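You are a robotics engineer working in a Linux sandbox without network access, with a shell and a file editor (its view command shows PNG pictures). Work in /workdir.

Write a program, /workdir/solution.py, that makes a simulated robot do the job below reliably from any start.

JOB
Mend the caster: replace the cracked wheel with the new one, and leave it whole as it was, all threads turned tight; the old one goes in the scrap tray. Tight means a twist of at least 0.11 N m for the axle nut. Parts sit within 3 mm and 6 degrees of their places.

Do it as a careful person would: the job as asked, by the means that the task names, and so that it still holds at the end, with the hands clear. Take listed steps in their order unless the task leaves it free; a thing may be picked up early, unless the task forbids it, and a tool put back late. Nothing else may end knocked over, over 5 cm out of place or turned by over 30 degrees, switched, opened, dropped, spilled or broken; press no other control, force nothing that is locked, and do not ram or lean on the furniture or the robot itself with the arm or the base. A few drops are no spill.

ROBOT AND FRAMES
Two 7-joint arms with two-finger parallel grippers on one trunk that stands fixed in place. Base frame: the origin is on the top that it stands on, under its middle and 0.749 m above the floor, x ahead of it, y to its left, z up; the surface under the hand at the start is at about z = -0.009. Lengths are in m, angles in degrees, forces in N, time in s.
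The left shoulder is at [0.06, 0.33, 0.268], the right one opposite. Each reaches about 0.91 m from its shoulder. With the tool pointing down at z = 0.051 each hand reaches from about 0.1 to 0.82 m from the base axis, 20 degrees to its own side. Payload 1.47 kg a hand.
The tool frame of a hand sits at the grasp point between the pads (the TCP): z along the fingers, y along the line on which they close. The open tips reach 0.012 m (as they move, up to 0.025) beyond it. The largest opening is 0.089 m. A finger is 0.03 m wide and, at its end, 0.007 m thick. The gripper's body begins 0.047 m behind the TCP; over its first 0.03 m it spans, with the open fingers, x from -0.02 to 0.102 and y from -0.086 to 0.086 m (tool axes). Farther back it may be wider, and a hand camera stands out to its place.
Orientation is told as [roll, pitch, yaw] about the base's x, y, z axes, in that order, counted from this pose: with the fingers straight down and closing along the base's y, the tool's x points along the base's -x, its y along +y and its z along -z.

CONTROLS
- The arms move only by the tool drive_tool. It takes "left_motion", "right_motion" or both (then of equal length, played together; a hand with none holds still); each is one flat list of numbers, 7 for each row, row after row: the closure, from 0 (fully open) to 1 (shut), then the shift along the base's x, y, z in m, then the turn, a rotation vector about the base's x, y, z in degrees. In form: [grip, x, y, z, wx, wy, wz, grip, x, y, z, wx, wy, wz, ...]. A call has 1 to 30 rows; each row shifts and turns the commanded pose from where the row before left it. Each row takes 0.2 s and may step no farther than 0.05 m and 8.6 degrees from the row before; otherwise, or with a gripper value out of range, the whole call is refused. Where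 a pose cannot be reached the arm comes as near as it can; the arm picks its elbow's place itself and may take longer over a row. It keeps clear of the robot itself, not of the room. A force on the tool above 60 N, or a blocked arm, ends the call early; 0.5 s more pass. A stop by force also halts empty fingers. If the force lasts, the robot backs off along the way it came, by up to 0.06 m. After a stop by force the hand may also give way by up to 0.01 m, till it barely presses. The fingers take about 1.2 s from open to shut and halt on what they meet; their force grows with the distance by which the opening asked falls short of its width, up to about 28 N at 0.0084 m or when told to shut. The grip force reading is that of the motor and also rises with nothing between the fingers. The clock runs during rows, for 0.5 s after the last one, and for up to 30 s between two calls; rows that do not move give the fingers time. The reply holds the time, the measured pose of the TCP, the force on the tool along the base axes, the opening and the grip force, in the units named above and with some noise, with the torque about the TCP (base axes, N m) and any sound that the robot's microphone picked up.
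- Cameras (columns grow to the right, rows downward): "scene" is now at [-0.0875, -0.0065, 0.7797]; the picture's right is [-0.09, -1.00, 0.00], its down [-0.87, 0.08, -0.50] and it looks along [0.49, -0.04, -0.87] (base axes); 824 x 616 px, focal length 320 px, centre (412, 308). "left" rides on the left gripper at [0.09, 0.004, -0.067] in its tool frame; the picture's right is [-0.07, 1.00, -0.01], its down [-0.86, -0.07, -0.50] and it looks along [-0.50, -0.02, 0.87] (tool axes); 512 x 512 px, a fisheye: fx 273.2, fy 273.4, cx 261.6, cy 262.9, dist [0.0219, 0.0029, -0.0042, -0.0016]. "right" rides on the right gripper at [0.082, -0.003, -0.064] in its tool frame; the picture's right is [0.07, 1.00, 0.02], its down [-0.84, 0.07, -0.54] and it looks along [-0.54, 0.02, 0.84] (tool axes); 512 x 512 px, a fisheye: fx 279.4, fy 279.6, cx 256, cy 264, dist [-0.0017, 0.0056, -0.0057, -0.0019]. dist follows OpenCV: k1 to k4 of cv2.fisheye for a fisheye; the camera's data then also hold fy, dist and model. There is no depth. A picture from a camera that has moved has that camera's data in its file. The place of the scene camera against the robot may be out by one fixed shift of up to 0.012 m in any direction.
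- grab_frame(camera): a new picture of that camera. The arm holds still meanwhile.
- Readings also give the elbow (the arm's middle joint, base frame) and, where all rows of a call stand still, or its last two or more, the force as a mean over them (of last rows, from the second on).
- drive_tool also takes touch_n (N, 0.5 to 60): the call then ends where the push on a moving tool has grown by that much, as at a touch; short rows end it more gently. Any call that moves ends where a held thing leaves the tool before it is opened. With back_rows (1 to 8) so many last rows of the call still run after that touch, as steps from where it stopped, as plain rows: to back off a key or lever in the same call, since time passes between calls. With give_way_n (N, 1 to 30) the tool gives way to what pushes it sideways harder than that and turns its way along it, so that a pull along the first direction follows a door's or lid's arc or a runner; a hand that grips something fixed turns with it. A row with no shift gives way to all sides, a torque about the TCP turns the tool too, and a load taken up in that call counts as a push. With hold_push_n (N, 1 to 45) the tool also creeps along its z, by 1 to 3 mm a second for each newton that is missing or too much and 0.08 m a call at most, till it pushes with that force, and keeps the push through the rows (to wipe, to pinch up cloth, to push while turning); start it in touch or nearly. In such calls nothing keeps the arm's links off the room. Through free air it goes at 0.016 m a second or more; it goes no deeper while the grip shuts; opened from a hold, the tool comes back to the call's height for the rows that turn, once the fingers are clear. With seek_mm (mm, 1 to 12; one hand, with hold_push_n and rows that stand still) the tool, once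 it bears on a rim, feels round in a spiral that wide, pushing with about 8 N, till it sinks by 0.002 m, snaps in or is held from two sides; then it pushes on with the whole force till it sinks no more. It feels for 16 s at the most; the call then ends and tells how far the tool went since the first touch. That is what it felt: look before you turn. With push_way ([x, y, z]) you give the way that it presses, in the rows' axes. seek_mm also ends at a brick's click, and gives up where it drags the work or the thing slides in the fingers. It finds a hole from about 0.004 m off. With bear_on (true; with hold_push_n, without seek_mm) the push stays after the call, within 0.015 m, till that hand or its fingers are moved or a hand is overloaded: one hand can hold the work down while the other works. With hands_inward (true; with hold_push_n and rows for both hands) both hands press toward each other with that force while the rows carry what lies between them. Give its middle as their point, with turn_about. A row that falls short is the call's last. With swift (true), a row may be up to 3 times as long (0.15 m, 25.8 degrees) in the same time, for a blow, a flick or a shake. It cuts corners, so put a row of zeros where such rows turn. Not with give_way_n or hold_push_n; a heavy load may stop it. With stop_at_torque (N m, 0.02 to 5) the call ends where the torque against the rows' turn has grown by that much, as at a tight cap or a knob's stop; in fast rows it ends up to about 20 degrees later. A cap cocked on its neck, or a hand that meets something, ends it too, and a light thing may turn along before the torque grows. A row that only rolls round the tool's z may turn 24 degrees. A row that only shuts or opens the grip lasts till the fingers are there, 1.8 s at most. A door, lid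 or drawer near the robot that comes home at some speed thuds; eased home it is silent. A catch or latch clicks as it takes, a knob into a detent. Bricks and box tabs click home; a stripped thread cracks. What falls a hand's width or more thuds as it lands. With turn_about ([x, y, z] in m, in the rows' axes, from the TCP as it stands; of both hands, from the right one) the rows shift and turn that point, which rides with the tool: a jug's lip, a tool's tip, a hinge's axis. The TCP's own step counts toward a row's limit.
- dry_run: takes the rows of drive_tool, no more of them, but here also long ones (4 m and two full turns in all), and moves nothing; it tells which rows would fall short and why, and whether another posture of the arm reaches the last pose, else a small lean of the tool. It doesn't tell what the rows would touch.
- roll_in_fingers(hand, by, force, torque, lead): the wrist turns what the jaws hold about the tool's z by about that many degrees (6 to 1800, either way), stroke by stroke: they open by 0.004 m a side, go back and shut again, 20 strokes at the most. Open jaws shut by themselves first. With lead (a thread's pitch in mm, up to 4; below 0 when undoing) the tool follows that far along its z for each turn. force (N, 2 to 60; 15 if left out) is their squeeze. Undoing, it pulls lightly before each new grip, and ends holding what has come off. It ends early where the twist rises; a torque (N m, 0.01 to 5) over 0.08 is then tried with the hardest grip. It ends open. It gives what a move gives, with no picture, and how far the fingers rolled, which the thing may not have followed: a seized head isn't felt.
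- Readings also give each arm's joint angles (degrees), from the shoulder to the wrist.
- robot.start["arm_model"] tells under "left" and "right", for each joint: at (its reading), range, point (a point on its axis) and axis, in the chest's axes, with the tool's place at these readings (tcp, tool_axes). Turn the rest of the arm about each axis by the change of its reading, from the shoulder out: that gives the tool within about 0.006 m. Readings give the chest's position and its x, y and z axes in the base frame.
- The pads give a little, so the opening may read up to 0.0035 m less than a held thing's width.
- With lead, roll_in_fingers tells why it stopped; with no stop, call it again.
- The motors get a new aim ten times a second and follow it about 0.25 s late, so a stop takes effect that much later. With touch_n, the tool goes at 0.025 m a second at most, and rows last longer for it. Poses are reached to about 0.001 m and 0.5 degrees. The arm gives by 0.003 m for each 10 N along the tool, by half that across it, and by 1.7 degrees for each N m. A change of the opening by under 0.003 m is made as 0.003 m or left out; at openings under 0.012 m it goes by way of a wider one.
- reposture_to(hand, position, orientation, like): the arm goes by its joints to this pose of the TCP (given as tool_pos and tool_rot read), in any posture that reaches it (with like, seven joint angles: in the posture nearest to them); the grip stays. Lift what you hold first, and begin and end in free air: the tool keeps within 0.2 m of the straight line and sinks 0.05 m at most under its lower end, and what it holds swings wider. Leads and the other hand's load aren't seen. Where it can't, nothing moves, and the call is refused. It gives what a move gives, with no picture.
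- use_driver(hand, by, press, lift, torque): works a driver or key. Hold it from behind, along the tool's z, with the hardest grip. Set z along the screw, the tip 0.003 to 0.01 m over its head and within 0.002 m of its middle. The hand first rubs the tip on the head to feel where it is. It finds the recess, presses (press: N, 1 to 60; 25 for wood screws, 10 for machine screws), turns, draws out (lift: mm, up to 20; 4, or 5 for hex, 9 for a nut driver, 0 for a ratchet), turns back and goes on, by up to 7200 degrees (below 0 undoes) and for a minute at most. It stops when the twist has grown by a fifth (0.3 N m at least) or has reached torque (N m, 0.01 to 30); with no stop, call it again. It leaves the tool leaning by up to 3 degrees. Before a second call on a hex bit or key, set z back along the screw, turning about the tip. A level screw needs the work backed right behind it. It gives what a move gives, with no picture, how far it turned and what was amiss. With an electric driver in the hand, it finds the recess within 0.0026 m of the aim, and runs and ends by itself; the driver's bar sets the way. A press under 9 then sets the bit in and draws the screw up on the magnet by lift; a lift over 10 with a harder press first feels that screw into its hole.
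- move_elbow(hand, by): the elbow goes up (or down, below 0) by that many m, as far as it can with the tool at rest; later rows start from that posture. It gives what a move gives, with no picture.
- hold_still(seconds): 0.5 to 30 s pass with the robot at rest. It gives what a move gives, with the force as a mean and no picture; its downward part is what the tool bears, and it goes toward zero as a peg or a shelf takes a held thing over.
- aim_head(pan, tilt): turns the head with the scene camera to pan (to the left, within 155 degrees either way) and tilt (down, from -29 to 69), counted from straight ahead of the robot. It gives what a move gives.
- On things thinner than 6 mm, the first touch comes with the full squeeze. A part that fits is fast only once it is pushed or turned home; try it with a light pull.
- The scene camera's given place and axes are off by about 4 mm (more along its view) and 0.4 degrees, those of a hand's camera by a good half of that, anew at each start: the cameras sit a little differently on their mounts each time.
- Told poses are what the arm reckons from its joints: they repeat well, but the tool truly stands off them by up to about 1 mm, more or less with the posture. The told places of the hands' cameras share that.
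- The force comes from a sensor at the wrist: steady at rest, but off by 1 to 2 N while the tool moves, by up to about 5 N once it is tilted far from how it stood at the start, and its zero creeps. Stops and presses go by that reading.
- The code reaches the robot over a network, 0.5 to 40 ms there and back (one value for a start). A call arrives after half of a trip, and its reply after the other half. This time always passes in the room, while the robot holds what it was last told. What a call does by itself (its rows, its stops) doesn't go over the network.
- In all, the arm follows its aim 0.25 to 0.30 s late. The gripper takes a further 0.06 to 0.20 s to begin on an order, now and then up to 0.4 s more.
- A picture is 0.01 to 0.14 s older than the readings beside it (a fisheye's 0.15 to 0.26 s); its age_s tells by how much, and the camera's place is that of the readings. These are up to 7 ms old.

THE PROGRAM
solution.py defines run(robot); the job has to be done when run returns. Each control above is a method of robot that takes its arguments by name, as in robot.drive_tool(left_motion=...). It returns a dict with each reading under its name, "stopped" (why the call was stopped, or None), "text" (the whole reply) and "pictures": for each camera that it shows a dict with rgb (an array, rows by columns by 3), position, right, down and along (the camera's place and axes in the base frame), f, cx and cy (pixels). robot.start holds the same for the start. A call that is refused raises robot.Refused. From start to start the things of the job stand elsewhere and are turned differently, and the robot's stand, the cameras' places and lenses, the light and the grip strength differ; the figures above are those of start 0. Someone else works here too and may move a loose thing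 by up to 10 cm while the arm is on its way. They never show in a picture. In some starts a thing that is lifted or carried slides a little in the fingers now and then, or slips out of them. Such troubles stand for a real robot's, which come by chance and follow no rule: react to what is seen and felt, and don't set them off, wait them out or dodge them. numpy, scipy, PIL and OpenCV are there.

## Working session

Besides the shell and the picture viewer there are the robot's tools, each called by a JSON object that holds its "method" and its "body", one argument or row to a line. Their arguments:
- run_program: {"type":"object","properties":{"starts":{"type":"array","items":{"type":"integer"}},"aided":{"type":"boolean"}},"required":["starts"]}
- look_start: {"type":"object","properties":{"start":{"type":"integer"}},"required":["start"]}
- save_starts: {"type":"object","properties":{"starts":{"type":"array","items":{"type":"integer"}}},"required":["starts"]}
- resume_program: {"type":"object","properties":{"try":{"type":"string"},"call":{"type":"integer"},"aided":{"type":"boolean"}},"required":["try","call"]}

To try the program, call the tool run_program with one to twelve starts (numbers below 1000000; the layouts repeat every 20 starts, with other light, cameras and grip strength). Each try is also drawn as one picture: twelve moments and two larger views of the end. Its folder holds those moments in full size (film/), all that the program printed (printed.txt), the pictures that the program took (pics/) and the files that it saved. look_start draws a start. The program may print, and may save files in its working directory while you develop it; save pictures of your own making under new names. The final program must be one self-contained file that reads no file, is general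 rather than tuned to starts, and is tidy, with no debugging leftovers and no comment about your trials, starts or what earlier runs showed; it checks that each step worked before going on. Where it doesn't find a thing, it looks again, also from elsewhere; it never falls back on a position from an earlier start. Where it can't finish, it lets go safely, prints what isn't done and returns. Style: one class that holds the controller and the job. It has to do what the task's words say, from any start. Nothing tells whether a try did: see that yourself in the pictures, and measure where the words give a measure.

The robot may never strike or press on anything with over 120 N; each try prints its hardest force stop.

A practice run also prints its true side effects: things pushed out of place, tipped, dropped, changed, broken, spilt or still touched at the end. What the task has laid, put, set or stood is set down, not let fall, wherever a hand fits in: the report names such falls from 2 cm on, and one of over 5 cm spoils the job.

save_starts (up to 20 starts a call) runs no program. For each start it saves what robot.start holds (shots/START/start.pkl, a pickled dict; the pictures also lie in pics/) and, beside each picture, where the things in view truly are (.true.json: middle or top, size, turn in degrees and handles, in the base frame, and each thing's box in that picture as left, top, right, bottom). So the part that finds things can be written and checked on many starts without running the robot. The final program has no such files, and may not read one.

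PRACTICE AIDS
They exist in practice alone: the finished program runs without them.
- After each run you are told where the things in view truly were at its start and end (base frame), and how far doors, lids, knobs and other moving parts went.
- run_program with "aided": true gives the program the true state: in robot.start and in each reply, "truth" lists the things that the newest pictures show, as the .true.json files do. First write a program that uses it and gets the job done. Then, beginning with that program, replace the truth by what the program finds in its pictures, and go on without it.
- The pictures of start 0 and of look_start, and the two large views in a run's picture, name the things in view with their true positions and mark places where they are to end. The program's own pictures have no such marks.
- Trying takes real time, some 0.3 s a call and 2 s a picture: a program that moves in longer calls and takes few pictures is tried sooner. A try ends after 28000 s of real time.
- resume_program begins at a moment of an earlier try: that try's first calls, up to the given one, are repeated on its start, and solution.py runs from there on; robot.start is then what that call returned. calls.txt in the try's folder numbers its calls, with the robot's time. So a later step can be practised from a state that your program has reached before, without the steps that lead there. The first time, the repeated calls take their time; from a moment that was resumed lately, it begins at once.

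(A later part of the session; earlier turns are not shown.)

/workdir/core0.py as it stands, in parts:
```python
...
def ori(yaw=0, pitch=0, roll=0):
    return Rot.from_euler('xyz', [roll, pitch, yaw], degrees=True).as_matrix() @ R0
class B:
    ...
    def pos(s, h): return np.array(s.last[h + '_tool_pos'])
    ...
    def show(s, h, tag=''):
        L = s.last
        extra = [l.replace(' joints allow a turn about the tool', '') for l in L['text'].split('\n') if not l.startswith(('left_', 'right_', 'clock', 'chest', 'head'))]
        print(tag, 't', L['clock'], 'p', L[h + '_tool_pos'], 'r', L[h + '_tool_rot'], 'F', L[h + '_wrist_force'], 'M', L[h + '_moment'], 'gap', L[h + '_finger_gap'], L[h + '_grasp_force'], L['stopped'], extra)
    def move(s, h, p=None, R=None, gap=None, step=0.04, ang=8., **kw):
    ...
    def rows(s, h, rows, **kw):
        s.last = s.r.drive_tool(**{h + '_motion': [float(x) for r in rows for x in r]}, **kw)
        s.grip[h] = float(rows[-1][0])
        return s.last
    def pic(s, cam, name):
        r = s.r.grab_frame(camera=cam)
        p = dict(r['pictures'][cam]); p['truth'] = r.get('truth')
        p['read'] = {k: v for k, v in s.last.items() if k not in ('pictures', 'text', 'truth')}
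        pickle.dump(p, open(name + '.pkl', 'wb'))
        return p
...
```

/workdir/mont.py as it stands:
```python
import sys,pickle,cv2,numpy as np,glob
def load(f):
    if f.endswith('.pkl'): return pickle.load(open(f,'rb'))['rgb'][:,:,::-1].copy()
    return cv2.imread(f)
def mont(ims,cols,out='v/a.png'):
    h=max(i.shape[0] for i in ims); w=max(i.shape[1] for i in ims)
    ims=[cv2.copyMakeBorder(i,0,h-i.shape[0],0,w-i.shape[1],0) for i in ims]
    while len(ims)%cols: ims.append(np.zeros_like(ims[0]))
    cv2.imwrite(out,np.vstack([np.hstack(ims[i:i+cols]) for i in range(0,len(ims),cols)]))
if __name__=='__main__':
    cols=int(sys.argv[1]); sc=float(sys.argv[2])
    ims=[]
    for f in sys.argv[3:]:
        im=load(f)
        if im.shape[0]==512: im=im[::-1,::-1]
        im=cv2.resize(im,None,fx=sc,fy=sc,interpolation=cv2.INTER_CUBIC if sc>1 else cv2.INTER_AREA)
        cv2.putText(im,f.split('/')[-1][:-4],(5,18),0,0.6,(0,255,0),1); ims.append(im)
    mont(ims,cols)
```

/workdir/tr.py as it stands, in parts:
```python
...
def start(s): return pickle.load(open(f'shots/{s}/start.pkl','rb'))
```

View /workdir/v/a.png

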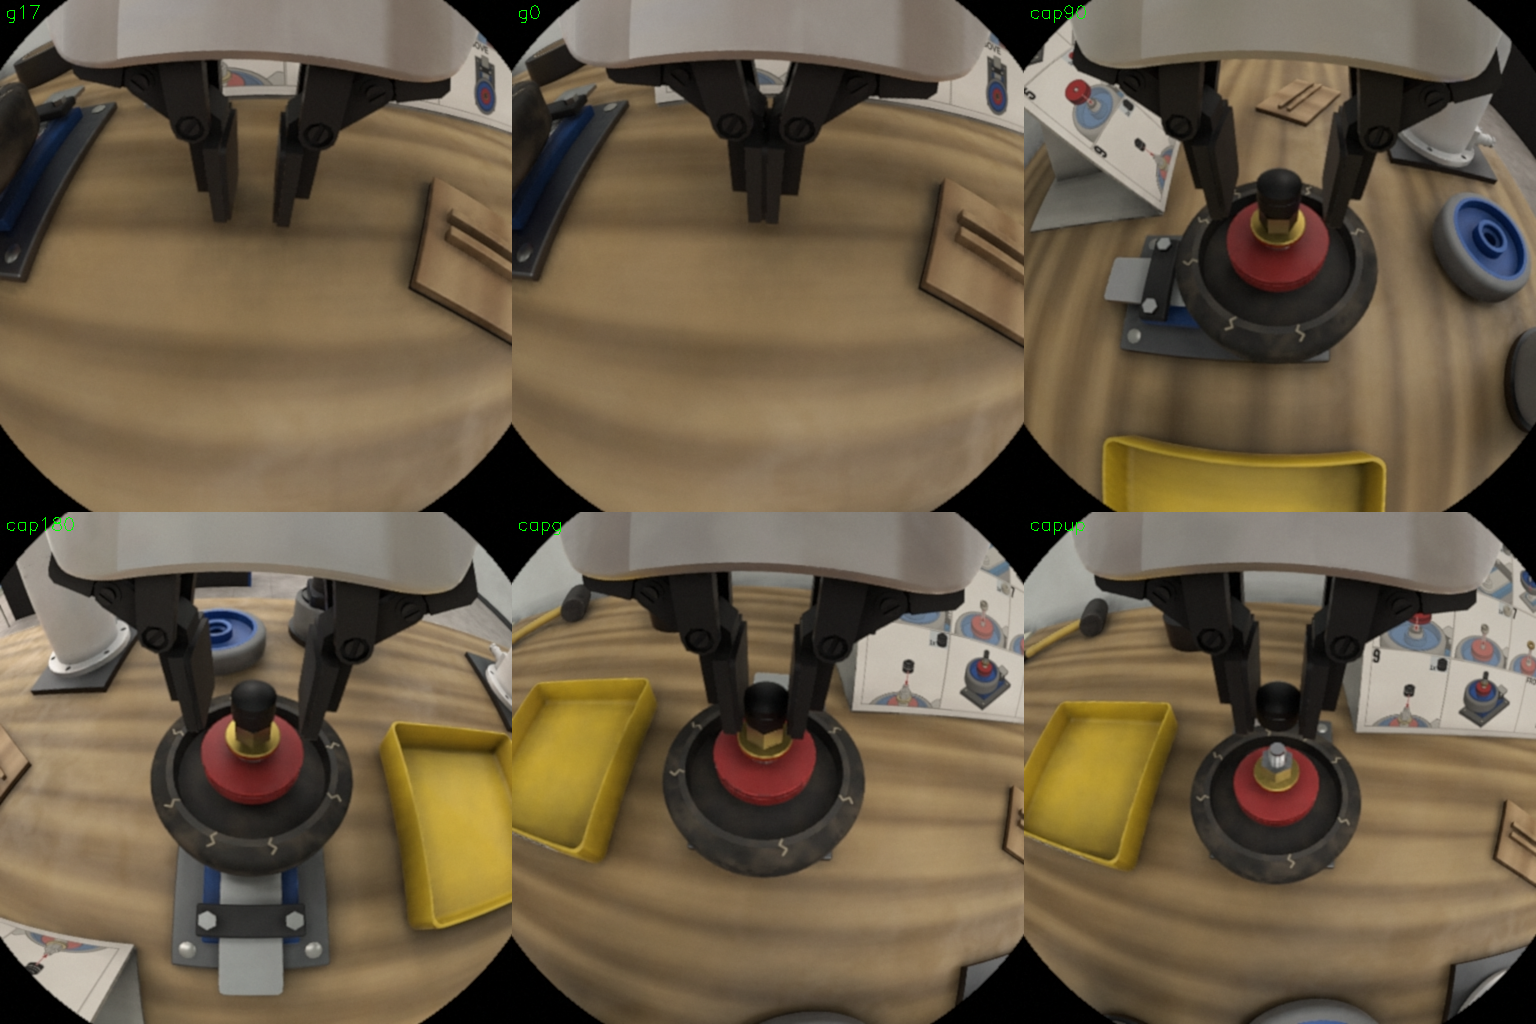

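```bash
cd /workdir && cat >> core0.py <<'E'
def tip(g): return float(np.interp(g,[0,.017,.027,.04,.055,.07,.089],[.0239,.0248,.0247,.0237,.0218,.0184,.012]))
def tr(p,keys=('axle','bear','washer','guard','wheel')):
    for t in p['truth']:
        if any(k in t['name'] for k in keys): print('   T',t['name'],t['centre'],t['size'],t['yaw'],t['tilt'],t['foot_top_z'])
E
cat core0.py > solution.py; cat >> solution.py <<'E'
def run(robot):
    b = B(robot); h='right'; X,Y=0.2638,-0.085
    b.move('left',[0.35,0.35,0.35])
    b.move(h,[0.28,-0.25,0.30],ori(0))
    b.move(h,[X,Y,0.17],ori(-86),gap=0.04)
    b.move(h,[X,Y,0.127],ori(-86)); b.move(h,gap=0.0); b.show(h,'grip')
    b.move(h,[X,Y,0.16],step=0.004); b.show(h)
    b.move(h,[0.33,-0.22,0.16]); b.move(h,[0.33,-0.22,0.025]);
    b.move(h,[0.33,-0.22,0.012],step=0.001,touch_n=2); b.show(h,'down')
    b.move(h,gap=0.035); b.move(h,[0.33,-0.22,0.04]); tr(b.pic(h,'capdown'),['cap'])
    b.move(h,[0.33,-0.22,0.16]); b.move(h,[X,Y,0.16],ori(-86),gap=0.0); 
    b.move(h,[X,Y,0.142]);
    b.move(h,[X,Y,0.12],step=0.001,touch_n=2); b.show(h,'axle top')
    b.move(h,[X,Y,0.145]); b.move(h,gap=0.035); b.pic(h,'axle')
    b.move(h,[X,Y,0.0895+.0248],ori(-86)); b.pic(h,'nut0')
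    b.move(h,gap=0.0); b.show(h,'grip')
    for i in range(4):
        b.last=robot.roll_in_fingers(hand=h,by=-900,lead=-1.5,force=25); b.show(h,'roll')
        tr(b.pic(h,'roll%d'%i),['nut'])
        if 'off' in b.last['text']: break
E
```

```text
(no output)
```

{"method": "run_program", "body": {
  "starts": [0],
  "aided": true
}}

```text
start 0: the program ran to its end; ended at 197 s after 28 calls; force stops 0; side effects: cw nut is still touched; picture: runs/004_start0/film.png
truly, at the start (base frame, m): new wheel middle [0.055, -0.145, 0.006], turned 89.0 degrees; thread guard middle [0.264, -0.085, 0.068], turned -86.0 degrees; thick washer middle [0.264, -0.085, 0.085], turned -86.0 degrees; axle nut middle [0.264, -0.085, 0.093], turned -86.0 degrees; axle cap middle [0.264, -0.085, 0.108], turned -86.0 degrees; cracked wheel middle [0.264, -0.085, 0.046], turned -86.0 degrees; scrap top [0.272, 0.121, -0.005], turned -87.0 degrees; caster leaflet middle [0.511, -0.347, 0.123], turned -80.0 degrees; washer rest middle [0.253, -0.396, -0.002], turned -27.0 degrees; scrap tray middle [0.272, 0.121, 0.009], turned -87.0 degrees; duct tape middle [0.558, 0.083, 0.014], turned -82.0 degrees
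truly, at the end (base frame, m): new wheel middle [0.055, -0.145, 0.006], turned 89.0 degrees; thread guard middle [0.264, -0.085, 0.068], turned -86.0 degrees; thick washer middle [0.264, -0.085, 0.085], turned -86.0 degrees; axle nut middle [0.264, -0.085, 0.106], turned 76.0 degrees; axle cap middle [0.33, -0.219, -0.002], turned -86.0 degrees; cracked wheel middle [0.264, -0.085, 0.046], turned -86.0 degrees; scrap top [0.272, 0.121, -0.005], turned -87.0 degrees; scrap tray middle [0.272, 0.121, 0.009], turned -87.0 degrees; washer rest middle [0.253, -0.396, -0.002], turned -27.0 degrees; duct tape middle [0.558, 0.083, 0.014], turned -82.0 degrees; caster leaflet middle [0.511, -0.347, 0.123], turned -80.0 degrees; rubber mallet middle [0.533, 0.447, 0.018], turned -59.0 degrees
grip t 8.4 p [0.2639, -0.0858, 0.1267] r [0.2, 0.0, -86.0] F [0.1, -0.1, -0.1] M [-0.01, -0.02, -0.01] gap 0.0194 27.5 None ["right's z of: [270.0, -180.0]"]
 t 10.8 p [0.2636, -0.0843, 0.1599] r [0.2, 0.0, -86.0] F [-0.2, 0.0, -0.7] M [0.01, -0.03, 0.0] gap 0.0194 27.9 None ["right's z of: [270.0, -180.0]", 'heard: pop']
down t 16.2 p [0.3301, -0.2196, 0.0172] r [0.2, 0.0, -86.0] F [-0.3, 0.1, -0.1] M [-0.03, -0.04, 0.0] gap 0.0194 27.7 stopped in row 11 (right hand): the force on the tool changed by as much as was asked; the commanded pose now lies on the row's line, as far along as the tool got ["right's z of: [240.0, -150.0]", "stopped in row 11 (right hand): the force on the tool changed by as much as was asked; the commanded pose now lies on the row's line, as far along as the tool got"]
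   T axle cap [0.33, -0.219, -0.002] [0.019, 0.019, 0.016] -86.0 0 [-0.009, 0.006]
axle top t 25.1 p [0.2644, -0.0853, 0.1334] r [-0.2, 0.1, -86.0] F [-0.4, 0.3, 0.0] M [-0.1, -0.04, 0.0] gap 0.0 22.6 stopped in row 11 (right hand): the force on the tool changed by as much as was asked; the commanded pose now lies on the row's line, as far along as the tool got ["right's z of: [270.0, -180.0]", "stopped in row 11 (right hand): the force on the tool changed by as much as was asked; the commanded pose now lies on the row's line, as far along as the tool got"]
grip t 30.1 p [0.2641, -0.0854, 0.1144] r [-0.2, 0.1, -86.0] F [-1.6, 0.4, -0.3] M [-0.09, -0.02, 0.0] gap 0.0186 28.6 None ["right's z of: [260.0, -180.0]"]
roll t 103.4 p [0.2634, -0.0859, 0.1181] r [-0.7, 0.4, 74.6] F [0.1, 0.5, -0.4] M [-0.08, 0.02, 0.0] gap 0.0289 0.0 None ['fingers rolled: -881.0', 'strokes: 7']
   T axle nut [0.264, -0.085, 0.097] [0.016, 0.019, 0.011] 76.0 0 [0.091, 0.102]
roll t 165.8 p [0.2638, -0.0843, 0.1207] r [-0.5, 0.1, 75.1] F [0.2, -0.3, -0.2] M [0.03, 0.04, 0.0] gap 0.0289 0.0 None ['fingers rolled: -720.0', 'strokes: 5']
   T axle nut [0.264, -0.085, 0.099] [0.016, 0.019, 0.011] 76.0 0 [0.094, 0.105]
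roll t 197.4 p [0.2638, -0.0852, 0.1264] r [-0.6, 0.2, 75.2] F [0.2, 0.0, -0.1] M [-0.01, 0.03, 0.0] gap 0.0186 28.1 it has come off its thread and is still held ['fingers rolled: -360.0', 'strokes: 3', 'stopped: it has come off its thread and is still held']
   T axle nut [0.264, -0.085, 0.106] [0.016, 0.019, 0.011] 76.0 1 [0.1, 0.111]
```

```bash
cd /workdir && tail -4 runs/004_start0/calls.txt && python3 - <<'E'
s=open('core0.py').read()
s=s.replace("if not l.startswith(('left_', 'right_', 'clock', 'chest', 'head'))]","if not l.startswith(('left_', 'right_', 'clock', 'chest', 'head','stopped','right joints','left joints'))]").replace("L['stopped'], extra","(L['stopped'] or '').replace('the force on the tool changed by as much as was asked','TOUCH').split('; the commanded')[0], extra")
open('core0.py','w').write(s)
E
cat core0.py > solution.py; cat >> solution.py <<'E'
def run(robot):
    b = B(robot); h='right'; X,Y=0.2638,-0.0852
    b.grip[h]=1
    def park(x,y,z,name,g):
        b.pic(h,name+'_held')
        b.move(h,[x,y,0.16]); b.move(h,[x,y,z+0.008]);
        b.move(h,[x,y,z-0.004],step=0.001,touch_n=2); b.show(h,'down')
        b.move(h,gap=g); b.move(h,[x,y,0.04]); tr(b.pic(h,name+'_down'),[name])
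        b.move(h,[x,y,0.16]); b.move(h,[X,Y,0.16])
    b.move(h,[X,Y,0.16],step=0.004); b.show(h)
    b.move(h,None,ori(0)); b.move(h,None,ori(-86))
    park(0.28,-0.22,0.017,'nut',0.035)
    b.move(h,gap=0.04)
    b.move(h,[X,Y,0.083+tip(.027)-0.002]); b.pic(h,'washer0'); b.move(h,gap=0); b.show(h,'washer')
    b.move(h,[X,Y,0.16],step=0.004); b.show(h)
    park(0.23,-0.22,0.017,'washer',0.04)
    b.move(h,gap=0.035)
    b.move(h,[X,Y,0.074+tip(.018)+0.001]); b.pic(h,'spacer0'); b.move(h,gap=0); b.show(h,'spacer')
    b.move(h,[X,Y,0.16],step=0.004); b.show(h)
    park(0.28,-0.28,0.017,'spacer',0.035)
    b.move(h,gap=0.07)
    b.move(h,[X,Y,0.062+tip(.054)+0.002]); b.pic(h,'guard0'); b.move(h,gap=0); b.show(h,'guard')
    b.move(h,[X,Y,0.16],step=0.004); b.show(h)
    park(0.19,-0.28,0.015,'guard',0.07)
    b.move(h,[X,Y,0.12]); tr(b.pic(h,'bear0'))
    b.move(h,[X,Y,0.09]); tr(b.pic(h,'bear1'),['bear'])
E
```

```text
25 165.8 s roll_in_fingers
26 165.8 s grab_frame
27 197.4 s roll_in_fingers
28 197.4 s grab_frame
```

{"method": "resume_program", "body": {
  "try": "004_start0",
  "call": 28,
  "aided": true
}}

```text
start 0: the program ran to its end; ended at 304 s after 62 calls; force stops 0; side effects: the hand isn't clear of cw wheel old; cw guard was dropped, not set down; picture: runs/005_start0/film.png
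truly, at the start (base frame, m): new wheel middle [0.055, -0.145, 0.006], turned 89.0 degrees; thread guard middle [0.264, -0.085, 0.068], turned -86.0 degrees; thick washer middle [0.264, -0.085, 0.085], turned -86.0 degrees; axle nut middle [0.264, -0.085, 0.093], turned -86.0 degrees; axle cap middle [0.264, -0.085, 0.108], turned -86.0 degrees; cracked wheel middle [0.264, -0.085, 0.046], turned -86.0 degrees; scrap top [0.272, 0.121, -0.005], turned -87.0 degrees; caster leaflet middle [0.511, -0.347, 0.123], turned -80.0 degrees; washer rest middle [0.253, -0.396, -0.002], turned -27.0 degrees; scrap tray middle [0.272, 0.121, 0.009], turned -87.0 degrees; duct tape middle [0.558, 0.083, 0.014], turned -82.0 degrees
truly, at the end (base frame, m): new wheel middle [0.055, -0.145, 0.006], turned 89.0 degrees; wheel bearing middle [0.264, -0.085, 0.062], turned -86.0 degrees; thread guard middle [0.191, -0.281, -0.004], turned -86.0 degrees; axle spacer middle [0.281, -0.28, -0.005], turned -86.0 degrees; thick washer middle [0.231, -0.22, -0.007], turned -86.0 degrees; axle nut middle [0.28, -0.22, -0.004], turned -85.0 degrees; axle cap middle [0.33, -0.219, -0.002], turned -86.0 degrees; cracked wheel middle [0.264, -0.085, 0.046], turned -86.0 degrees; scrap top [0.272, 0.121, -0.005], turned -87.0 degrees; scrap tray middle [0.272, 0.121, 0.009], turned -87.0 degrees; washer rest middle [0.253, -0.396, -0.002], turned -27.0 degrees; duct tape middle [0.558, 0.083, 0.014], turned -82.0 degrees; caster leaflet middle [0.511, -0.347, 0.123], turned -80.0 degrees; rubber mallet middle [0.533, 0.447, 0.018], turned -59.0 degrees
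186 28.3 stopped in row 11 (right hand): TOUCH []
   T axle nut [0.28, -0.22, -0.004] [0.016, 0.019, 0.011] -85.0 0 [-0.009, 0.001]
washer t 218.2 p [0.2643, -0.0858, 0.1062] r [0.0, -0.1, -85.8] F [0.0, 0.0, -0.1] M [-0.01, 0.01, 0.0] gap 0.0255 28.2  []
 t 221.5 p [0.2645, -0.0856, 0.1592] r [0.0, -0.1, -85.8] F [0.4, 0.2, -0.1] M [-0.04, 0.07, 0.0] gap 0.0255 28.3  []
down t 227.3 p [0.2305, -0.2203, 0.0157] r [0.0, 0.0, -85.9] F [0.2, -0.2, 0.4] M [0.03, 0.03, 0.0] gap 0.0255 28.1 stopped in row 13 (right hand): TOUCH []
   T thick washer [0.231, -0.22, -0.007] [0.027, 0.026, 0.004] -86.0 0 [-0.009, -0.005]
   T washer rest [0.253, -0.396, -0.002] [0.081, 0.126, 0.015] -27.0 0 [-0.009, 0.006]
spacer t 236.8 p [0.2643, -0.0846, 0.0991] r [0.0, 0.0, -85.9] F [0.1, 0.0, 0.3] M [-0.01, 0.01, 0.01] gap 0.0175 27.2  []
 t 240.6 p [0.2635, -0.0839, 0.1604] r [0.0, 0.0, -85.9] F [-0.1, 0.0, 0.0] M [-0.01, -0.02, -0.02] gap 0.0175 28.5  []
down t 246.6 p [0.281, -0.2788, 0.0159] r [0.0, 0.0, -85.9] F [-0.2, 0.1, 0.3] M [-0.02, -0.02, 0.0] gap 0.0175 28.3 stopped in row 13 (right hand): TOUCH []
   T axle spacer [0.281, -0.28, -0.005] [0.018, 0.018, 0.009] -86.0 0 [-0.009, -0.001]
guard t 256.3 p [0.2635, -0.0854, 0.0856] r [0.0, 0.0, -86.0] F [0.0, 0.3, 0.4] M [-0.06, 0.01, -0.01] gap 0.0543 27.0  []
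 t 261.4 p [0.2635, -0.0841, 0.1596] r [0.0, 0.0, -86.0] F [0.2, -0.2, -0.1] M [0.02, 0.03, -0.01] gap 0.0543 27.6  []
down t 297.7 p [0.1895, -0.2809, 0.1452] r [0.0, 0.0, -86.0] F [0.2, 0.3, 0.3] M [-0.05, 0.03, 0.0] gap 0.0543 26.7  []
   T thread guard [0.191, -0.281, -0.004] [0.054, 0.054, 0.012] -86.0 0 [-0.009, 0.002]
   T new wheel [0.055, -0.145, 0.006] [0.121, 0.121, 0.031] 89.0 0 [-0.009, 0.022]
   T wheel bearing [0.264, -0.085, 0.062] [0.027, 0.026, 0.016] -86.0 0 [0.055, 0.07]
   T thread guard [0.191, -0.281, -0.004] [0.054, 0.054, 0.012] -86.0 0 [-0.009, 0.002]
   T axle spacer [0.281, -0.28, -0.005] [0.018, 0.018, 0.009] -86.0 0 [-0.009, -0.001]
   T thick washer [0.231, -0.22, -0.007] [0.027, 0.026, 0.004] -86.0 0 [-0.009, -0.005]
   T axle nut [0.28, -0.22, -0.004] [0.016, 0.019, 0.011] -85.0 0 [-0.009, 0.001]
   T axle cap [0.33, -0.219, -0.002] [0.019, 0.019, 0.016] -86.0 0 [-0.009, 0.006]
   T cracked wheel [0.264, -0.085, 0.046] [0.121, 0.121, 0.031] -86.0 0 [0.03, 0.061]
   T washer rest [0.253, -0.396, -0.002] [0.081, 0.126, 0.015] -27.0 0 [-0.009, 0.006]
   T wheel bearing [0.264, -0.085, 0.062] [0.027, 0.026, 0.016] -86.0 0 [0.055, 0.07]
```

```bash
cd /workdir; python3 - <<'E'
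from mont import *
fs='nut_held nut_down washer0 washer_held washer_down spacer0 spacer_held spacer_down guard0 guard_held bear0 bear1'.split()
ims=[]
for f in fs:
    im=load(f'runs/005_start0/{f}.pkl')[::-1,::-1][110:360,130:380]
    im=cv2.resize(im,None,fx=1.55,fy=1.55,interpolation=cv2.INTER_CUBIC); cv2.putText(im,f,(5,18),0,0.6,(0,255,0),1); ims.append(im)
mont(ims,4)
import pickle
print(pickle.load(open('runs/005_start0/guard_down.pkl','rb'))['read'])
E
```

```text
{'stopped': None, 'clock': 299.6, 'left_tool_pos': [0.3494, 0.3495, 0.3498], 'left_tool_rot': [0.1, 0.1, -0.1], 'left_wrist_force': [-0.2, 0.1, -0.3], 'left_moment': [-0.02, -0.01, 0.0], 'left_finger_gap': 0.0889, 'left_grasp_force': 0.1, 'left_joint angles': [34.6, -41.7, -24.8, 128.3, -16.3, 90.8, -164.8], 'left_elbow': [-0.0589, 0.4389, 0.5181], 'right_tool_pos': [0.1898, -0.2813, 0.1407], 'right_tool_rot': [-0.6, 0.0, -86.0], 'right_wrist_force': [3.3, 1.0, 2.2], 'right_moment': [-0.14, 0.33, -0.01], 'right_finger_gap': 0.0699, 'right_grasp_force': 0.0, 'right_joint angles': [83.7, -115.1, -46.5, 174.0, -48.1, 119.2, -15.0], 'right_elbow': [0.0671, -0.613, 0.1768], 'right hand out of reach, approached as far as the arm can': "row 1 (row 1: the arm would meet the robot's body; short by 0.031 m and 0.0 degrees)", "right joints allow a turn about the tool's z of": [140.0, 0.0], 'chest position': [0.0, 0.0001, 0.268], 'chest axes': [[1.0, 0.0, 0.0], [0.0, 1.0, 0.0], [0.0, 0.0, 1.0]], 'head pan, tilt': [-5.1, 60.3]}
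```

View /workdir/v/a.png

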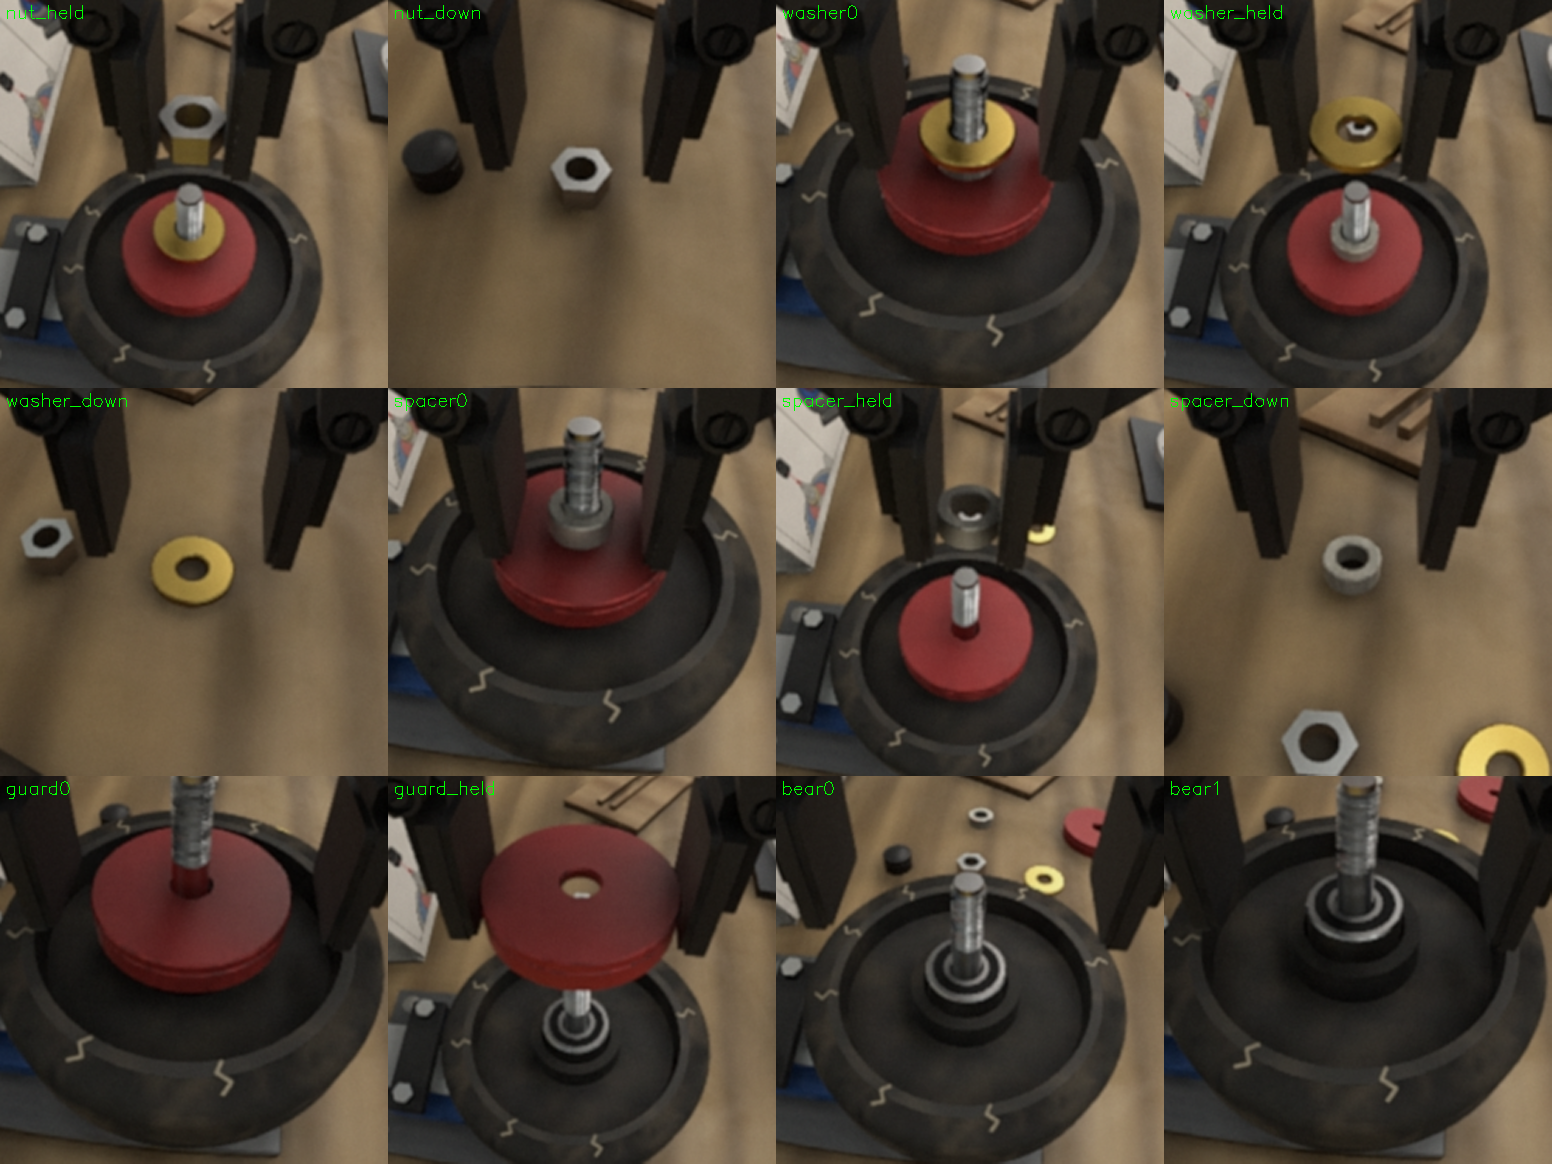

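```bash
cd /workdir && tail -2 runs/005_start0/calls.txt; cat > kin.py <<'E'
import numpy as np
from scipy.spatial.transform import Rotation as Rot
class Arm:
    def __init__(s,m,chest=np.array([0,0,0.268])):
        s.at=np.array(m['at']); s.rng=np.array(m['range']); s.pt=np.array(m['point'])+chest; s.ax=np.array(m['axis']); s.ax/=np.linalg.norm(s.ax,axis=1)[:,None]
        s.tcp=np.array(m['tcp'])+chest; s.R=np.array(m['tool_axes']).T
    def fk(s,q):
        R=np.eye(3); t=np.zeros(3); P=[];A=[]
        Rs=Rot.from_rotvec(s.ax*np.radians(np.array(q)-s.at)[:,None]).as_matrix()
        for i in range(7):
            P.append(R@s.pt[i]+t); A.append(R@s.ax[i])
            t=t+R@(s.pt[i]-Rs[i]@s.pt[i]); R=R@Rs[i]
        return R@s.tcp+t,R@s.R,np.array(P),np.array(A)
E
python3 - <<'E'
from kin import *; from tr import *
np.set_printoptions(precision=4,suppress=True)
d=start(0)
for h in ('left','right'):
    a=Arm(d['arm_model'][h]); p,R,P,A=a.fk(np.zeros(7)); print(h,p,R.ravel()); print(np.hstack([P,A]))
print(a.fk([83.7, -115.1, -46.5, 174.0, -48.1, 119.2, -15.0])[0])
for s in range(20): d=start(s); print(d['left_joint angles'],d['right_joint angles'])
E
cat core0.py > solution.py; cat >> solution.py <<'E'
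def run(robot):
    import time
    b = B(robot); h='right'; X,Y=0.2638,-0.0852
    def park(x,y,z,name,g):
        b.pic(h,name+'_held')
        b.move(h,[x,y,0.16]); b.move(h,[x,y,z+0.008]);
        b.move(h,[x,y,z-0.004],step=0.001,touch_n=2); b.show(h,'down')
        b.move(h,gap=g); b.move(h,[x,y,0.04]); tr(b.pic(h,name+'_down'),[name])
        b.move(h,[x,y,0.16]); b.move(h,[X,Y,0.16])
    b.move(h,[X,Y,0.1],ori(-86),gap=0.045)
    b.move(h,[X,Y,0.062+tip(.027)+0.001]); b.move(h,gap=0); b.show(h,'bearing')
    for i in range(4):
        b.rows(h,[[1,0,0,0.002,0,0,0]]); b.show(h,'pull')
    b.move(h,[X,Y,0.16],step=0.004); b.show(h)
    park(0.35,-0.28,0.024,'bearing',0.04)
    b.move(h,gap=0.055)
    b.move(h,[X,Y,0.1]); b.pic(h,'hub')
    b.move(h,[X,Y,0.085]);
    b.move(h,[X,Y,0.06],step=0.001,touch_n=2); b.show(h,'web')
    b.move(h,b.pos(h)+[0,0,0.003]); b.move(h,gap=0); b.show(h,'hub')
    for i in range(5):
        b.rows(h,[[1,0,0,0.002,0,0,0]]); b.show(h,'pull')
    b.move(h,[X,Y,0.18],step=0.004); b.show(h); tr(b.pic(h,'wheel_held'),['cracked','bear'])
    b.last=robot.hold_still(seconds=1); b.show(h,'weight')
    b.move(h,[0.272,0.121,0.18],step=0.02); b.show(h)
    b.move(h,[0.272,0.121,0.06],step=0.02); b.show(h); tr(b.pic(h,'wheel_held2'),['cracked','bear'])
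    b.move(h,[0.272,0.121,0.035],step=0.001,touch_n=3); b.show(h,'down')
    b.move(h,gap=0.055); b.move(h,[0.272,0.121,0.16]);b.move(h,[X,Y,0.16]); b.move(h,[X,Y,0.11]);  tr(b.pic(h,'bare'),['cracked','bear'])
    b.last=robot.hold_still(seconds=1); b.show(h,'no weight')
    b.move(h,[X,Y,0.125]); b.move(h,gap=0); b.show(h,'axle'); b.move(h,gap=0.055); b.move(h,[X,Y,0.18])
    t=time.time()
    r=robot.dry_run(right_motion=[0.4,0.055-X,-0.145-Y,0,0,0,0, 0.4,0,0,-0.14,0,0,0]); print(r,time.time()-t)
    r=robot.dry_run(right_motion=[0.4,0.02,0,0,0,0,0]); print(r)
    r=robot.dry_run(left_motion=[0.4,0.055-.35,-0.145-.35,-.15,0,0,0, 0.4,0,0,-0.16,0,0,0]); print(r)
E
```

```text
89 303.6 s drive_tool
90 303.6 s grab_frame
left [-0.041   0.3301  1.1504] [-1.     -0.0001 -0.      0.0001 -1.      0.0002 -0.      0.0002  1.    ]
[[ 0.06    0.33    0.268   0.      0.     -1.    ]
 [ 0.06    0.33    0.268   0.      1.      0.    ]
 [ 0.06    0.33    0.561  -0.0001 -0.0001 -1.    ]
 [ 0.1125  0.33    0.5611  0.0001  1.     -0.    ]
 [ 0.035   0.33    0.9036 -0.     -0.0001 -1.    ]
 [ 0.035   0.33    0.9036  0.0001  1.     -0.0001]
 [-0.041   0.33    1.0006  0.     -0.0002 -1.    ]]
right [-0.0409 -0.3299  1.1502] [-1.      0.0001  0.0001 -0.0001 -1.      0.      0.0001  0.      1.    ]
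[[ 0.06   -0.33    0.268   0.      0.      1.    ]
 [ 0.06   -0.33    0.268   0.      1.      0.    ]
 [ 0.06   -0.33    0.561   0.0001  0.      1.    ]
 [ 0.1126 -0.33    0.561   0.      1.     -0.    ]
 [ 0.0351 -0.3299  0.9035  0.0001  0.      1.    ]
 [ 0.0351 -0.3299  0.9035 -0.0001  1.     -0.    ]
 [-0.0409 -0.33    1.0004  0.0001  0.      1.    ]]
[ 0.1897 -0.2807  0.1411]
[45.9, -14.4, -7.8, 105.6, -2.0, 88.8, -141.7] [83.7, -45.5, -50.2, 122.4, -33.3, 90.6, -136.7]
[30.9, -21.7, -10.3, 123.9, -3.8, 77.5, -157.9] [54.3, -18.8, -16.0, 107.8, -5.1, 90.3, -140.9]
[35.1, -14.6, 12.1, 105.9, 3.0, 88.3, -133.3] [61.8, -42.8, -34.5, 125.8, -22.6, 91.5, -145.6]
[44.9, -9.3, -4.1, 112.9, -0.7, 76.5, -139.0] [59.2, -43.6, -22.5, 124.4, -15.4, 96.8, -139.3]
[13.2, 12.5, 24.4, 80.8, -5.1, 87.8, -142.7] [60.4, -46.5, -34.4, 129.2, -24.2, 91.7, -145.5]
[41.0, -13.0, -2.6, 112.5, -0.7, 80.6, -141.4] [59.7, -41.4, -22.5, 121.8, -14.7, 97.1, -139.4]
[91.0, -36.7, -47.4, 105.7, -26.5, 100.0, -134.9] [56.6, -20.5, -18.1, 112.3, -6.3, 87.3, -140.1]
[44.3, -22.6, -9.5, 117.5, -3.7, 84.8, -144.2] [59.7, -41.2, -22.8, 123.5, -14.8, 95.3, -139.2]
[41.8, -15.1, 5.8, 104.7, 1.5, 90.3, -132.6] [63.2, -36.9, -36.2, 126.6, -21.0, 84.9, -145.3]
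[66.3, -23.0, -25.4, 107.4, -9.7, 93.5, -137.8] [57.2, -22.4, -19.3, 118.5, -7.4, 82.7, -139.7]
[94.2, -41.1, -55.3, 122.8, -32.8, 84.7, -129.8] [48.5, -16.3, -10.7, 120.2, -3.1, 75.8, -140.9]
[-59.4, -26.4, 36.7, 109.3, 15.4, 92.4, 154.8] [40.8, -0.4, 4.3, 91.5, 0.1, 88.9, -134.9]
[61.9, -37.5, -24.4, 123.9, -14.6, 91.1, -138.1] [55.4, -19.3, -16.8, 113.5, -5.5, 85.0, -140.1]
[14.3, 11.0, 24.0, 81.0, -4.4, 88.9, -142.1] [-56.7, -37.7, 27.0, 120.1, 16.1, 94.3, 146.5]
[43.9, -25.3, -21.7, 124.6, -9.3, 79.3, -154.2] [54.6, -20.8, -17.2, 122.1, -6.1, 77.8, -140.2]
[47.8, -4.8, 6.2, 93.5, 0.5, 91.2, -126.1] [-63.4, -19.8, 32.9, 116.8, 10.7, 80.2, 146.2]
[64.8, -43.5, -25.2, 122.6, -17.2, 97.8, -136.5] [57.0, -22.0, -18.8, 114.3, -7.0, 86.7, -140.1]
[41.6, 6.5, 9.6, 95.9, -1.1, 77.6, -128.8] [-71.5, -17.5, 44.6, 117.3, 12.7, 75.8, 148.4]
[36.5, -17.0, 9.4, 107.1, 2.8, 89.6, -134.6] [83.1, -52.5, -41.6, 120.2, -32.6, 101.9, -132.8]
[53.7, -9.4, -24.1, 115.9, -4.0, 72.9, -148.9] [63.2, -37.5, -35.2, 123.0, -20.5, 89.1, -145.6]
```

{"method": "resume_program", "body": {
  "try": "005_start0",
  "call": 90,
  "aided": true
}}

```text
start 0: the program ran to its end; ended at 366 s after 49 calls; force stops 0; side effects: cw guard was dropped, not set down; picture: runs/006_start0/film.png
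truly, at the start (base frame, m): new wheel middle [0.055, -0.145, 0.006], turned 89.0 degrees; thread guard middle [0.264, -0.085, 0.068], turned -86.0 degrees; thick washer middle [0.264, -0.085, 0.085], turned -86.0 degrees; axle nut middle [0.264, -0.085, 0.093], turned -86.0 degrees; axle cap middle [0.264, -0.085, 0.108], turned -86.0 degrees; cracked wheel middle [0.264, -0.085, 0.046], turned -86.0 degrees; scrap top [0.272, 0.121, -0.005], turned -87.0 degrees; caster leaflet middle [0.511, -0.347, 0.123], turned -80.0 degrees; washer rest middle [0.253, -0.396, -0.002], turned -27.0 degrees; scrap tray middle [0.272, 0.121, 0.009], turned -87.0 degrees; duct tape middle [0.558, 0.083, 0.014], turned -82.0 degrees
truly, at the end (base frame, m): wheel bearing middle [0.264, -0.085, 0.029], turned -86.0 degrees; new wheel middle [0.055, -0.145, 0.006], turned 89.0 degrees; wheel bearing middle [0.35, -0.279, -0.002], turned -86.0 degrees; thread guard middle [0.191, -0.28, -0.004], turned -86.0 degrees; axle spacer middle [0.281, -0.279, -0.005], turned -86.0 degrees; thick washer middle [0.231, -0.22, -0.007], turned -86.0 degrees; axle nut middle [0.28, -0.22, -0.004], turned -85.0 degrees; axle cap middle [0.33, -0.219, -0.002], turned -86.0 degrees; cracked wheel middle [0.272, 0.12, 0.01], turned -86.0 degrees; scrap top [0.272, 0.122, -0.005], turned -87.0 degrees; scrap tray middle [0.272, 0.122, 0.009], turned -87.0 degrees; washer rest middle [0.253, -0.396, -0.002], turned -27.0 degrees; caster leaflet middle [0.511, -0.347, 0.123], turned -80.0 degrees; duct tape middle [0.558, 0.083, 0.014], turned -82.0 degrees; rubber mallet middle [0.533, 0.447, 0.018], turned -59.0 degrees
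 row 1, 2 (row 1: the arm would meet the other arm; short by 0.129 m and 0.0 degrees; another posture of the arm reaches the last pose)', 'left hand would fall short': 'row 1, 2 (row 1: the arm would meet the other arm; short by 0.129 m and 0.0 degrees; another posture of the arm reaches the last pose)', 'truth': [{'name': 'wheel bearing', 'centre': [0.264, -0.085, 0.029], 'size': [0.027, 0.026, 0.016], 'yaw': -86.0, 'tilt': 0, 'foot_top_z': [0.022, 0.037]}, {'name': 'new wheel', 'centre': [0.055, -0.145, 0.006], 'size': [0.121, 0.121, 0.031], 'yaw': 89.0, 'tilt': 0, 'foot_top_z': [-0.009, 0.022]}, {'name': 'wheel bearing', 'centre': [0.35, -0.279, -0.002], 'size': [0.027, 0.026, 0.016], 'yaw': -86.0, 'tilt': 0, 'foot_top_z': [-0.009, 0.006]}, {'name': 'thread guard', 'centre': [0.191, -0.28, -0.004], 'size': [0.054, 0.054, 0.012], 'yaw': -86.0, 'tilt': 0, 'foot_top_z': [-0.009, 0.002]}, {'name': 'axle spacer', 'centre': [0.281, -0.279, -0.005], 'size': [0.018, 0.018, 0.009], 'yaw': -86.0, 'tilt': 0, 'foot_top_z': [-0.009, -0.001]}, {'name': 'thick washer', 'centre': [0.231, -0.22, -0.007], 'size': [0.027, 0.026, 0.004], 'yaw': -86.0, 'tilt': 0, 'foot_top_z': [-0.009, -0.005]}, {'name': 'axle nut', 'centre': [0.28, -0.22, -0.004], 'size': [0.016, 0.019, 0.011], 'yaw': -85.0, 'tilt': 0, 'foot_top_z': [-0.009, 0.001]}, {'name': 'axle cap', 'centre': [0.33, -0.219, -0.002], 'size': [0.019, 0.019, 0.016], 'yaw': -86.0, 'tilt': 0, 'foot_top_z': [-0.009, 0.006]}, {'name': 'cracked wheel', 'centre': [0.272, 0.12, 0.01], 'size': [0.121, 0.121, 0.031], 'yaw': -86.0, 'tilt': 0, 'foot_top_z': [-0.005, 0.026]}, {'name': 'scrap', 'top': [0.272, 0.122, -0.005], 'size': [0.167, 0.167], 'yaw': -87.0}, {'name': 'scrap tray', 'centre': [0.272, 0.122, 0.009], 'size': [0.173, 0.173, 0.037],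 'yaw': -87.0, 'tilt': 0, 'foot_top_z': [-0.009, 0.028]}, {'name': 'washer rest', 'centre': [0.253, -0.396, -0.002], 'size': [0.081, 0.126, 0.015], 'yaw': -27.0, 'tilt': 0, 'foot_top_z': [-0.009, 0.006]}, {'name': 'caster leaflet', 'centre': [0.511, -0.347, 0.123], 'size': [0.418, 0.192, 0.264], 'yaw': -80.0, 'tilt': 0, 'foot_top_z': [-0.009, 0.255]}, {'name': 'duct tape', 'centre': [0.558, 0.083, 0.014], 'size': [0.112, 0.112, 0.047], 'yaw': -82.0, 'tilt': 180, 'foot_top_z': [-0.009, 0.038]}, {'name': 'rubber mallet', 'centre': [0.533, 0.447, 0.018], 'size': [0.303, 0.096, 0.055], 'yaw': -59.0, 'tilt': 0, 'foot_top_z': [-0.009, 0.046], 'handles': [[0.483, 0.529, 0.005]]}], 'pictures': {}}
```

```bash
cd /workdir; sed "s/'truth'.*//" runs/006_start0/printed.txt | cut -c1-420; python3 mont.py 3 1 runs/006_start0/{bearing_held,bearing_down,hub,wheel_held,wheel_held2,bare}.pkl
```

```text
bearing t 306.8 p [0.264, -0.0855, 0.0883] r [-0.1, 0.0, -86.3] F [0.1, 0.1, 0.5] M [-0.04, 0.02, -0.01] gap 0.0258 27.9  []
pull t 307.6 p [0.264, -0.0856, 0.0893] r [0.0, 0.0, -86.3] F [-0.2, 0.3, 0.3] M [-0.05, -0.04, 0.0] gap 0.0258 27.8  []
pull t 308.3 p [0.2639, -0.0857, 0.091] r [0.0, 0.0, -86.3] F [0.0, 0.2, -0.3] M [-0.04, 0.0, -0.01] gap 0.0258 27.7  []
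pull t 309.1 p [0.2645, -0.0859, 0.0938] r [-0.1, 0.0, -86.3] F [-0.5, 0.3, -0.2] M [-0.05, 0.04, -0.01] gap 0.0258 28.1  []
pull t 309.8 p [0.2646, -0.0857, 0.0956] r [-0.1, 0.0, -86.3] F [-0.1, 0.0, -0.2] M [-0.02, 0.01, -0.01] gap 0.0258 28.2  []
 t 313.8 p [0.264, -0.0854, 0.1601] r [0.0, 0.0, -86.3] F [0.0, 0.2, -0.4] M [-0.03, -0.02, -0.01] gap 0.0258 27.8  []
down t 319.7 p [0.3502, -0.2792, 0.0243] r [0.0, 0.0, -86.3] F [0.0, 0.4, 0.7] M [-0.05, -0.02, -0.01] gap 0.0258 28.2 stopped in row 11 (right hand): TOUCH []
   T wheel bearing [0.35, -0.279, -0.002] [0.027, 0.026, 0.016] -86.0 0 [-0.009, 0.006]
web t 332.3 p [0.2638, -0.0843, 0.0717] r [0.0, 0.0, -86.3] F [-0.4, 0.2, 0.9] M [-0.05, -0.05, -0.01] gap 0.0551 0.1 stopped in row 15 (right hand): TOUCH []
hub t 334.4 p [0.2638, -0.0842, 0.0749] r [0.0, 0.0, -86.3] F [-0.1, 0.1, 0.4] M [-0.04, -0.01, -0.02] gap 0.0376 27.7  []
pull t 335.2 p [0.2637, -0.0847, 0.0761] r [0.0, 0.0, -86.3] F [0.1, 0.1, -2.8] M [-0.03, 0.02, -0.02] gap 0.0376 27.9  []
pull t 335.9 p [0.2634, -0.0846, 0.0781] r [0.0, 0.0, -86.3] F [0.0, -0.1, -2.8] M [0.0, 0.0, -0.02] gap 0.0376 28.2  []
pull t 336.7 p [0.2636, -0.0845, 0.0793] r [0.0, 0.0, -86.3] F [-0.1, 0.2, -2.8] M [-0.04, -0.02, -0.01] gap 0.0376 27.4  []
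pull t 337.4 p [0.2637, -0.0847, 0.0831] r [0.1, 0.0, -86.3] F [0.0, -0.2, -2.8] M [0.01, -0.01, -0.01] gap 0.0376 28.2  []
pull t 338.2 p [0.2635, -0.0849, 0.085] r [0.0, 0.0, -86.3] F [0.0, -0.2, -2.5] M [0.01, -0.01, -0.01] gap 0.0376 27.8  []
 t 343.5 p [0.2635, -0.084, 0.181] r [0.0, 0.0, -86.3] F [-0.4, 0.2, -2.9] M [-0.04, -0.07, -0.02] gap 0.0376 27.6  []
   T cracked wheel [0.264, -0.085, 0.152] [0.121, 0.121, 0.031] -86.0 0 [0.136, 0.168]
weight t 345.1 p [0.2634, -0.084, 0.1807] r [0.0, 0.0, -86.3] F [-0.2, 0.2, -3.0] M [-0.04, -0.04, -0.02] gap 0.0376 27.5  []
 t 347.8 p [0.2728, 0.1202, 0.1796] r [0.0, 0.0, -86.4] F [0.2, 0.0, -2.6] M [-0.01, 0.01, -0.01] gap 0.0376 27.9  []
 t 349.7 p [0.2718, 0.1201, 0.0596] r [0.0, 0.0, -86.4] F [0.0, 0.2, -2.6] M [-0.05, -0.01, -0.01] gap 0.0376 28.1  []
   T wheel bearing [0.264, -0.085, 0.029] [0.027, 0.026, 0.016] -86.0 0 [0.022, 0.037]
   T cracked wheel [0.272, 0.119, 0.027] [0.121, 0.121, 0.031] -86.0 0 [0.011, 0.042]
down t 354.3 p [0.272, 0.1205, 0.0434] r [0.0, 0.0, -86.3] F [-0.2, -0.3, -1.8] M [0.0, -0.05, -0.02] gap 0.0376 27.8 stopped in row 20 (right hand): TOUCH []
   T wheel bearing [0.264, -0.085, 0.029] [0.027, 0.026, 0.016] -86.0 0 [0.022, 0.037]
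   T wheel bearing [0.35, -0.279, -0.002] [0.027, 0.026, 0.016] -86.0 0 [-0.009, 0.006]
   T cracked wheel [0.272, 0.12, 0.01] [0.121, 0.121, 0.031] -86.0 0 [-0.005, 0.026]
no weight t 360.9 p [0.2644, -0.0854, 0.11] r [0.0, 0.0, -86.3] F [0.0, 0.4, -0.1] M [-0.07, -0.01, -0.02] gap 0.0543 0.0  []
axle t 363.5 p [0.2638, -0.0847, 0.1251] r [0.1, 0.0, -86.4] F [2.4, 1.2, -0.1] M [0.01, 0.21, -0.07] gap 0.0091 27.9  []
{'stopped': None, 'text': "right hand would fall short: row 2 (row 2: the arm would meet the robot's body; short by 0.01 m and 0.0 degrees; another posture of the arm reaches the last pose)", 'right hand would fall short': "row 2 (row 2: the arm would meet the robot's body; short by 0.01 m and 0.0 degrees; another posture of the arm reaches the last pose)", 
{'stopped': None, 'text': 'every row is in reach', 'every row is in reach': '', 
{'stopped': None, 'text': 'left hand would fall short: row 1, 2 (row 1: the arm would meet the other arm; short by 0.129 m and 0.0 degrees; another posture of the arm reaches the last pose)', 'left hand would fall short': 'row 1, 2 (row 1: the arm would meet the other arm; short by 0.129 m and 0.0 degrees; another posture of the arm reaches the last pose)', 
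```

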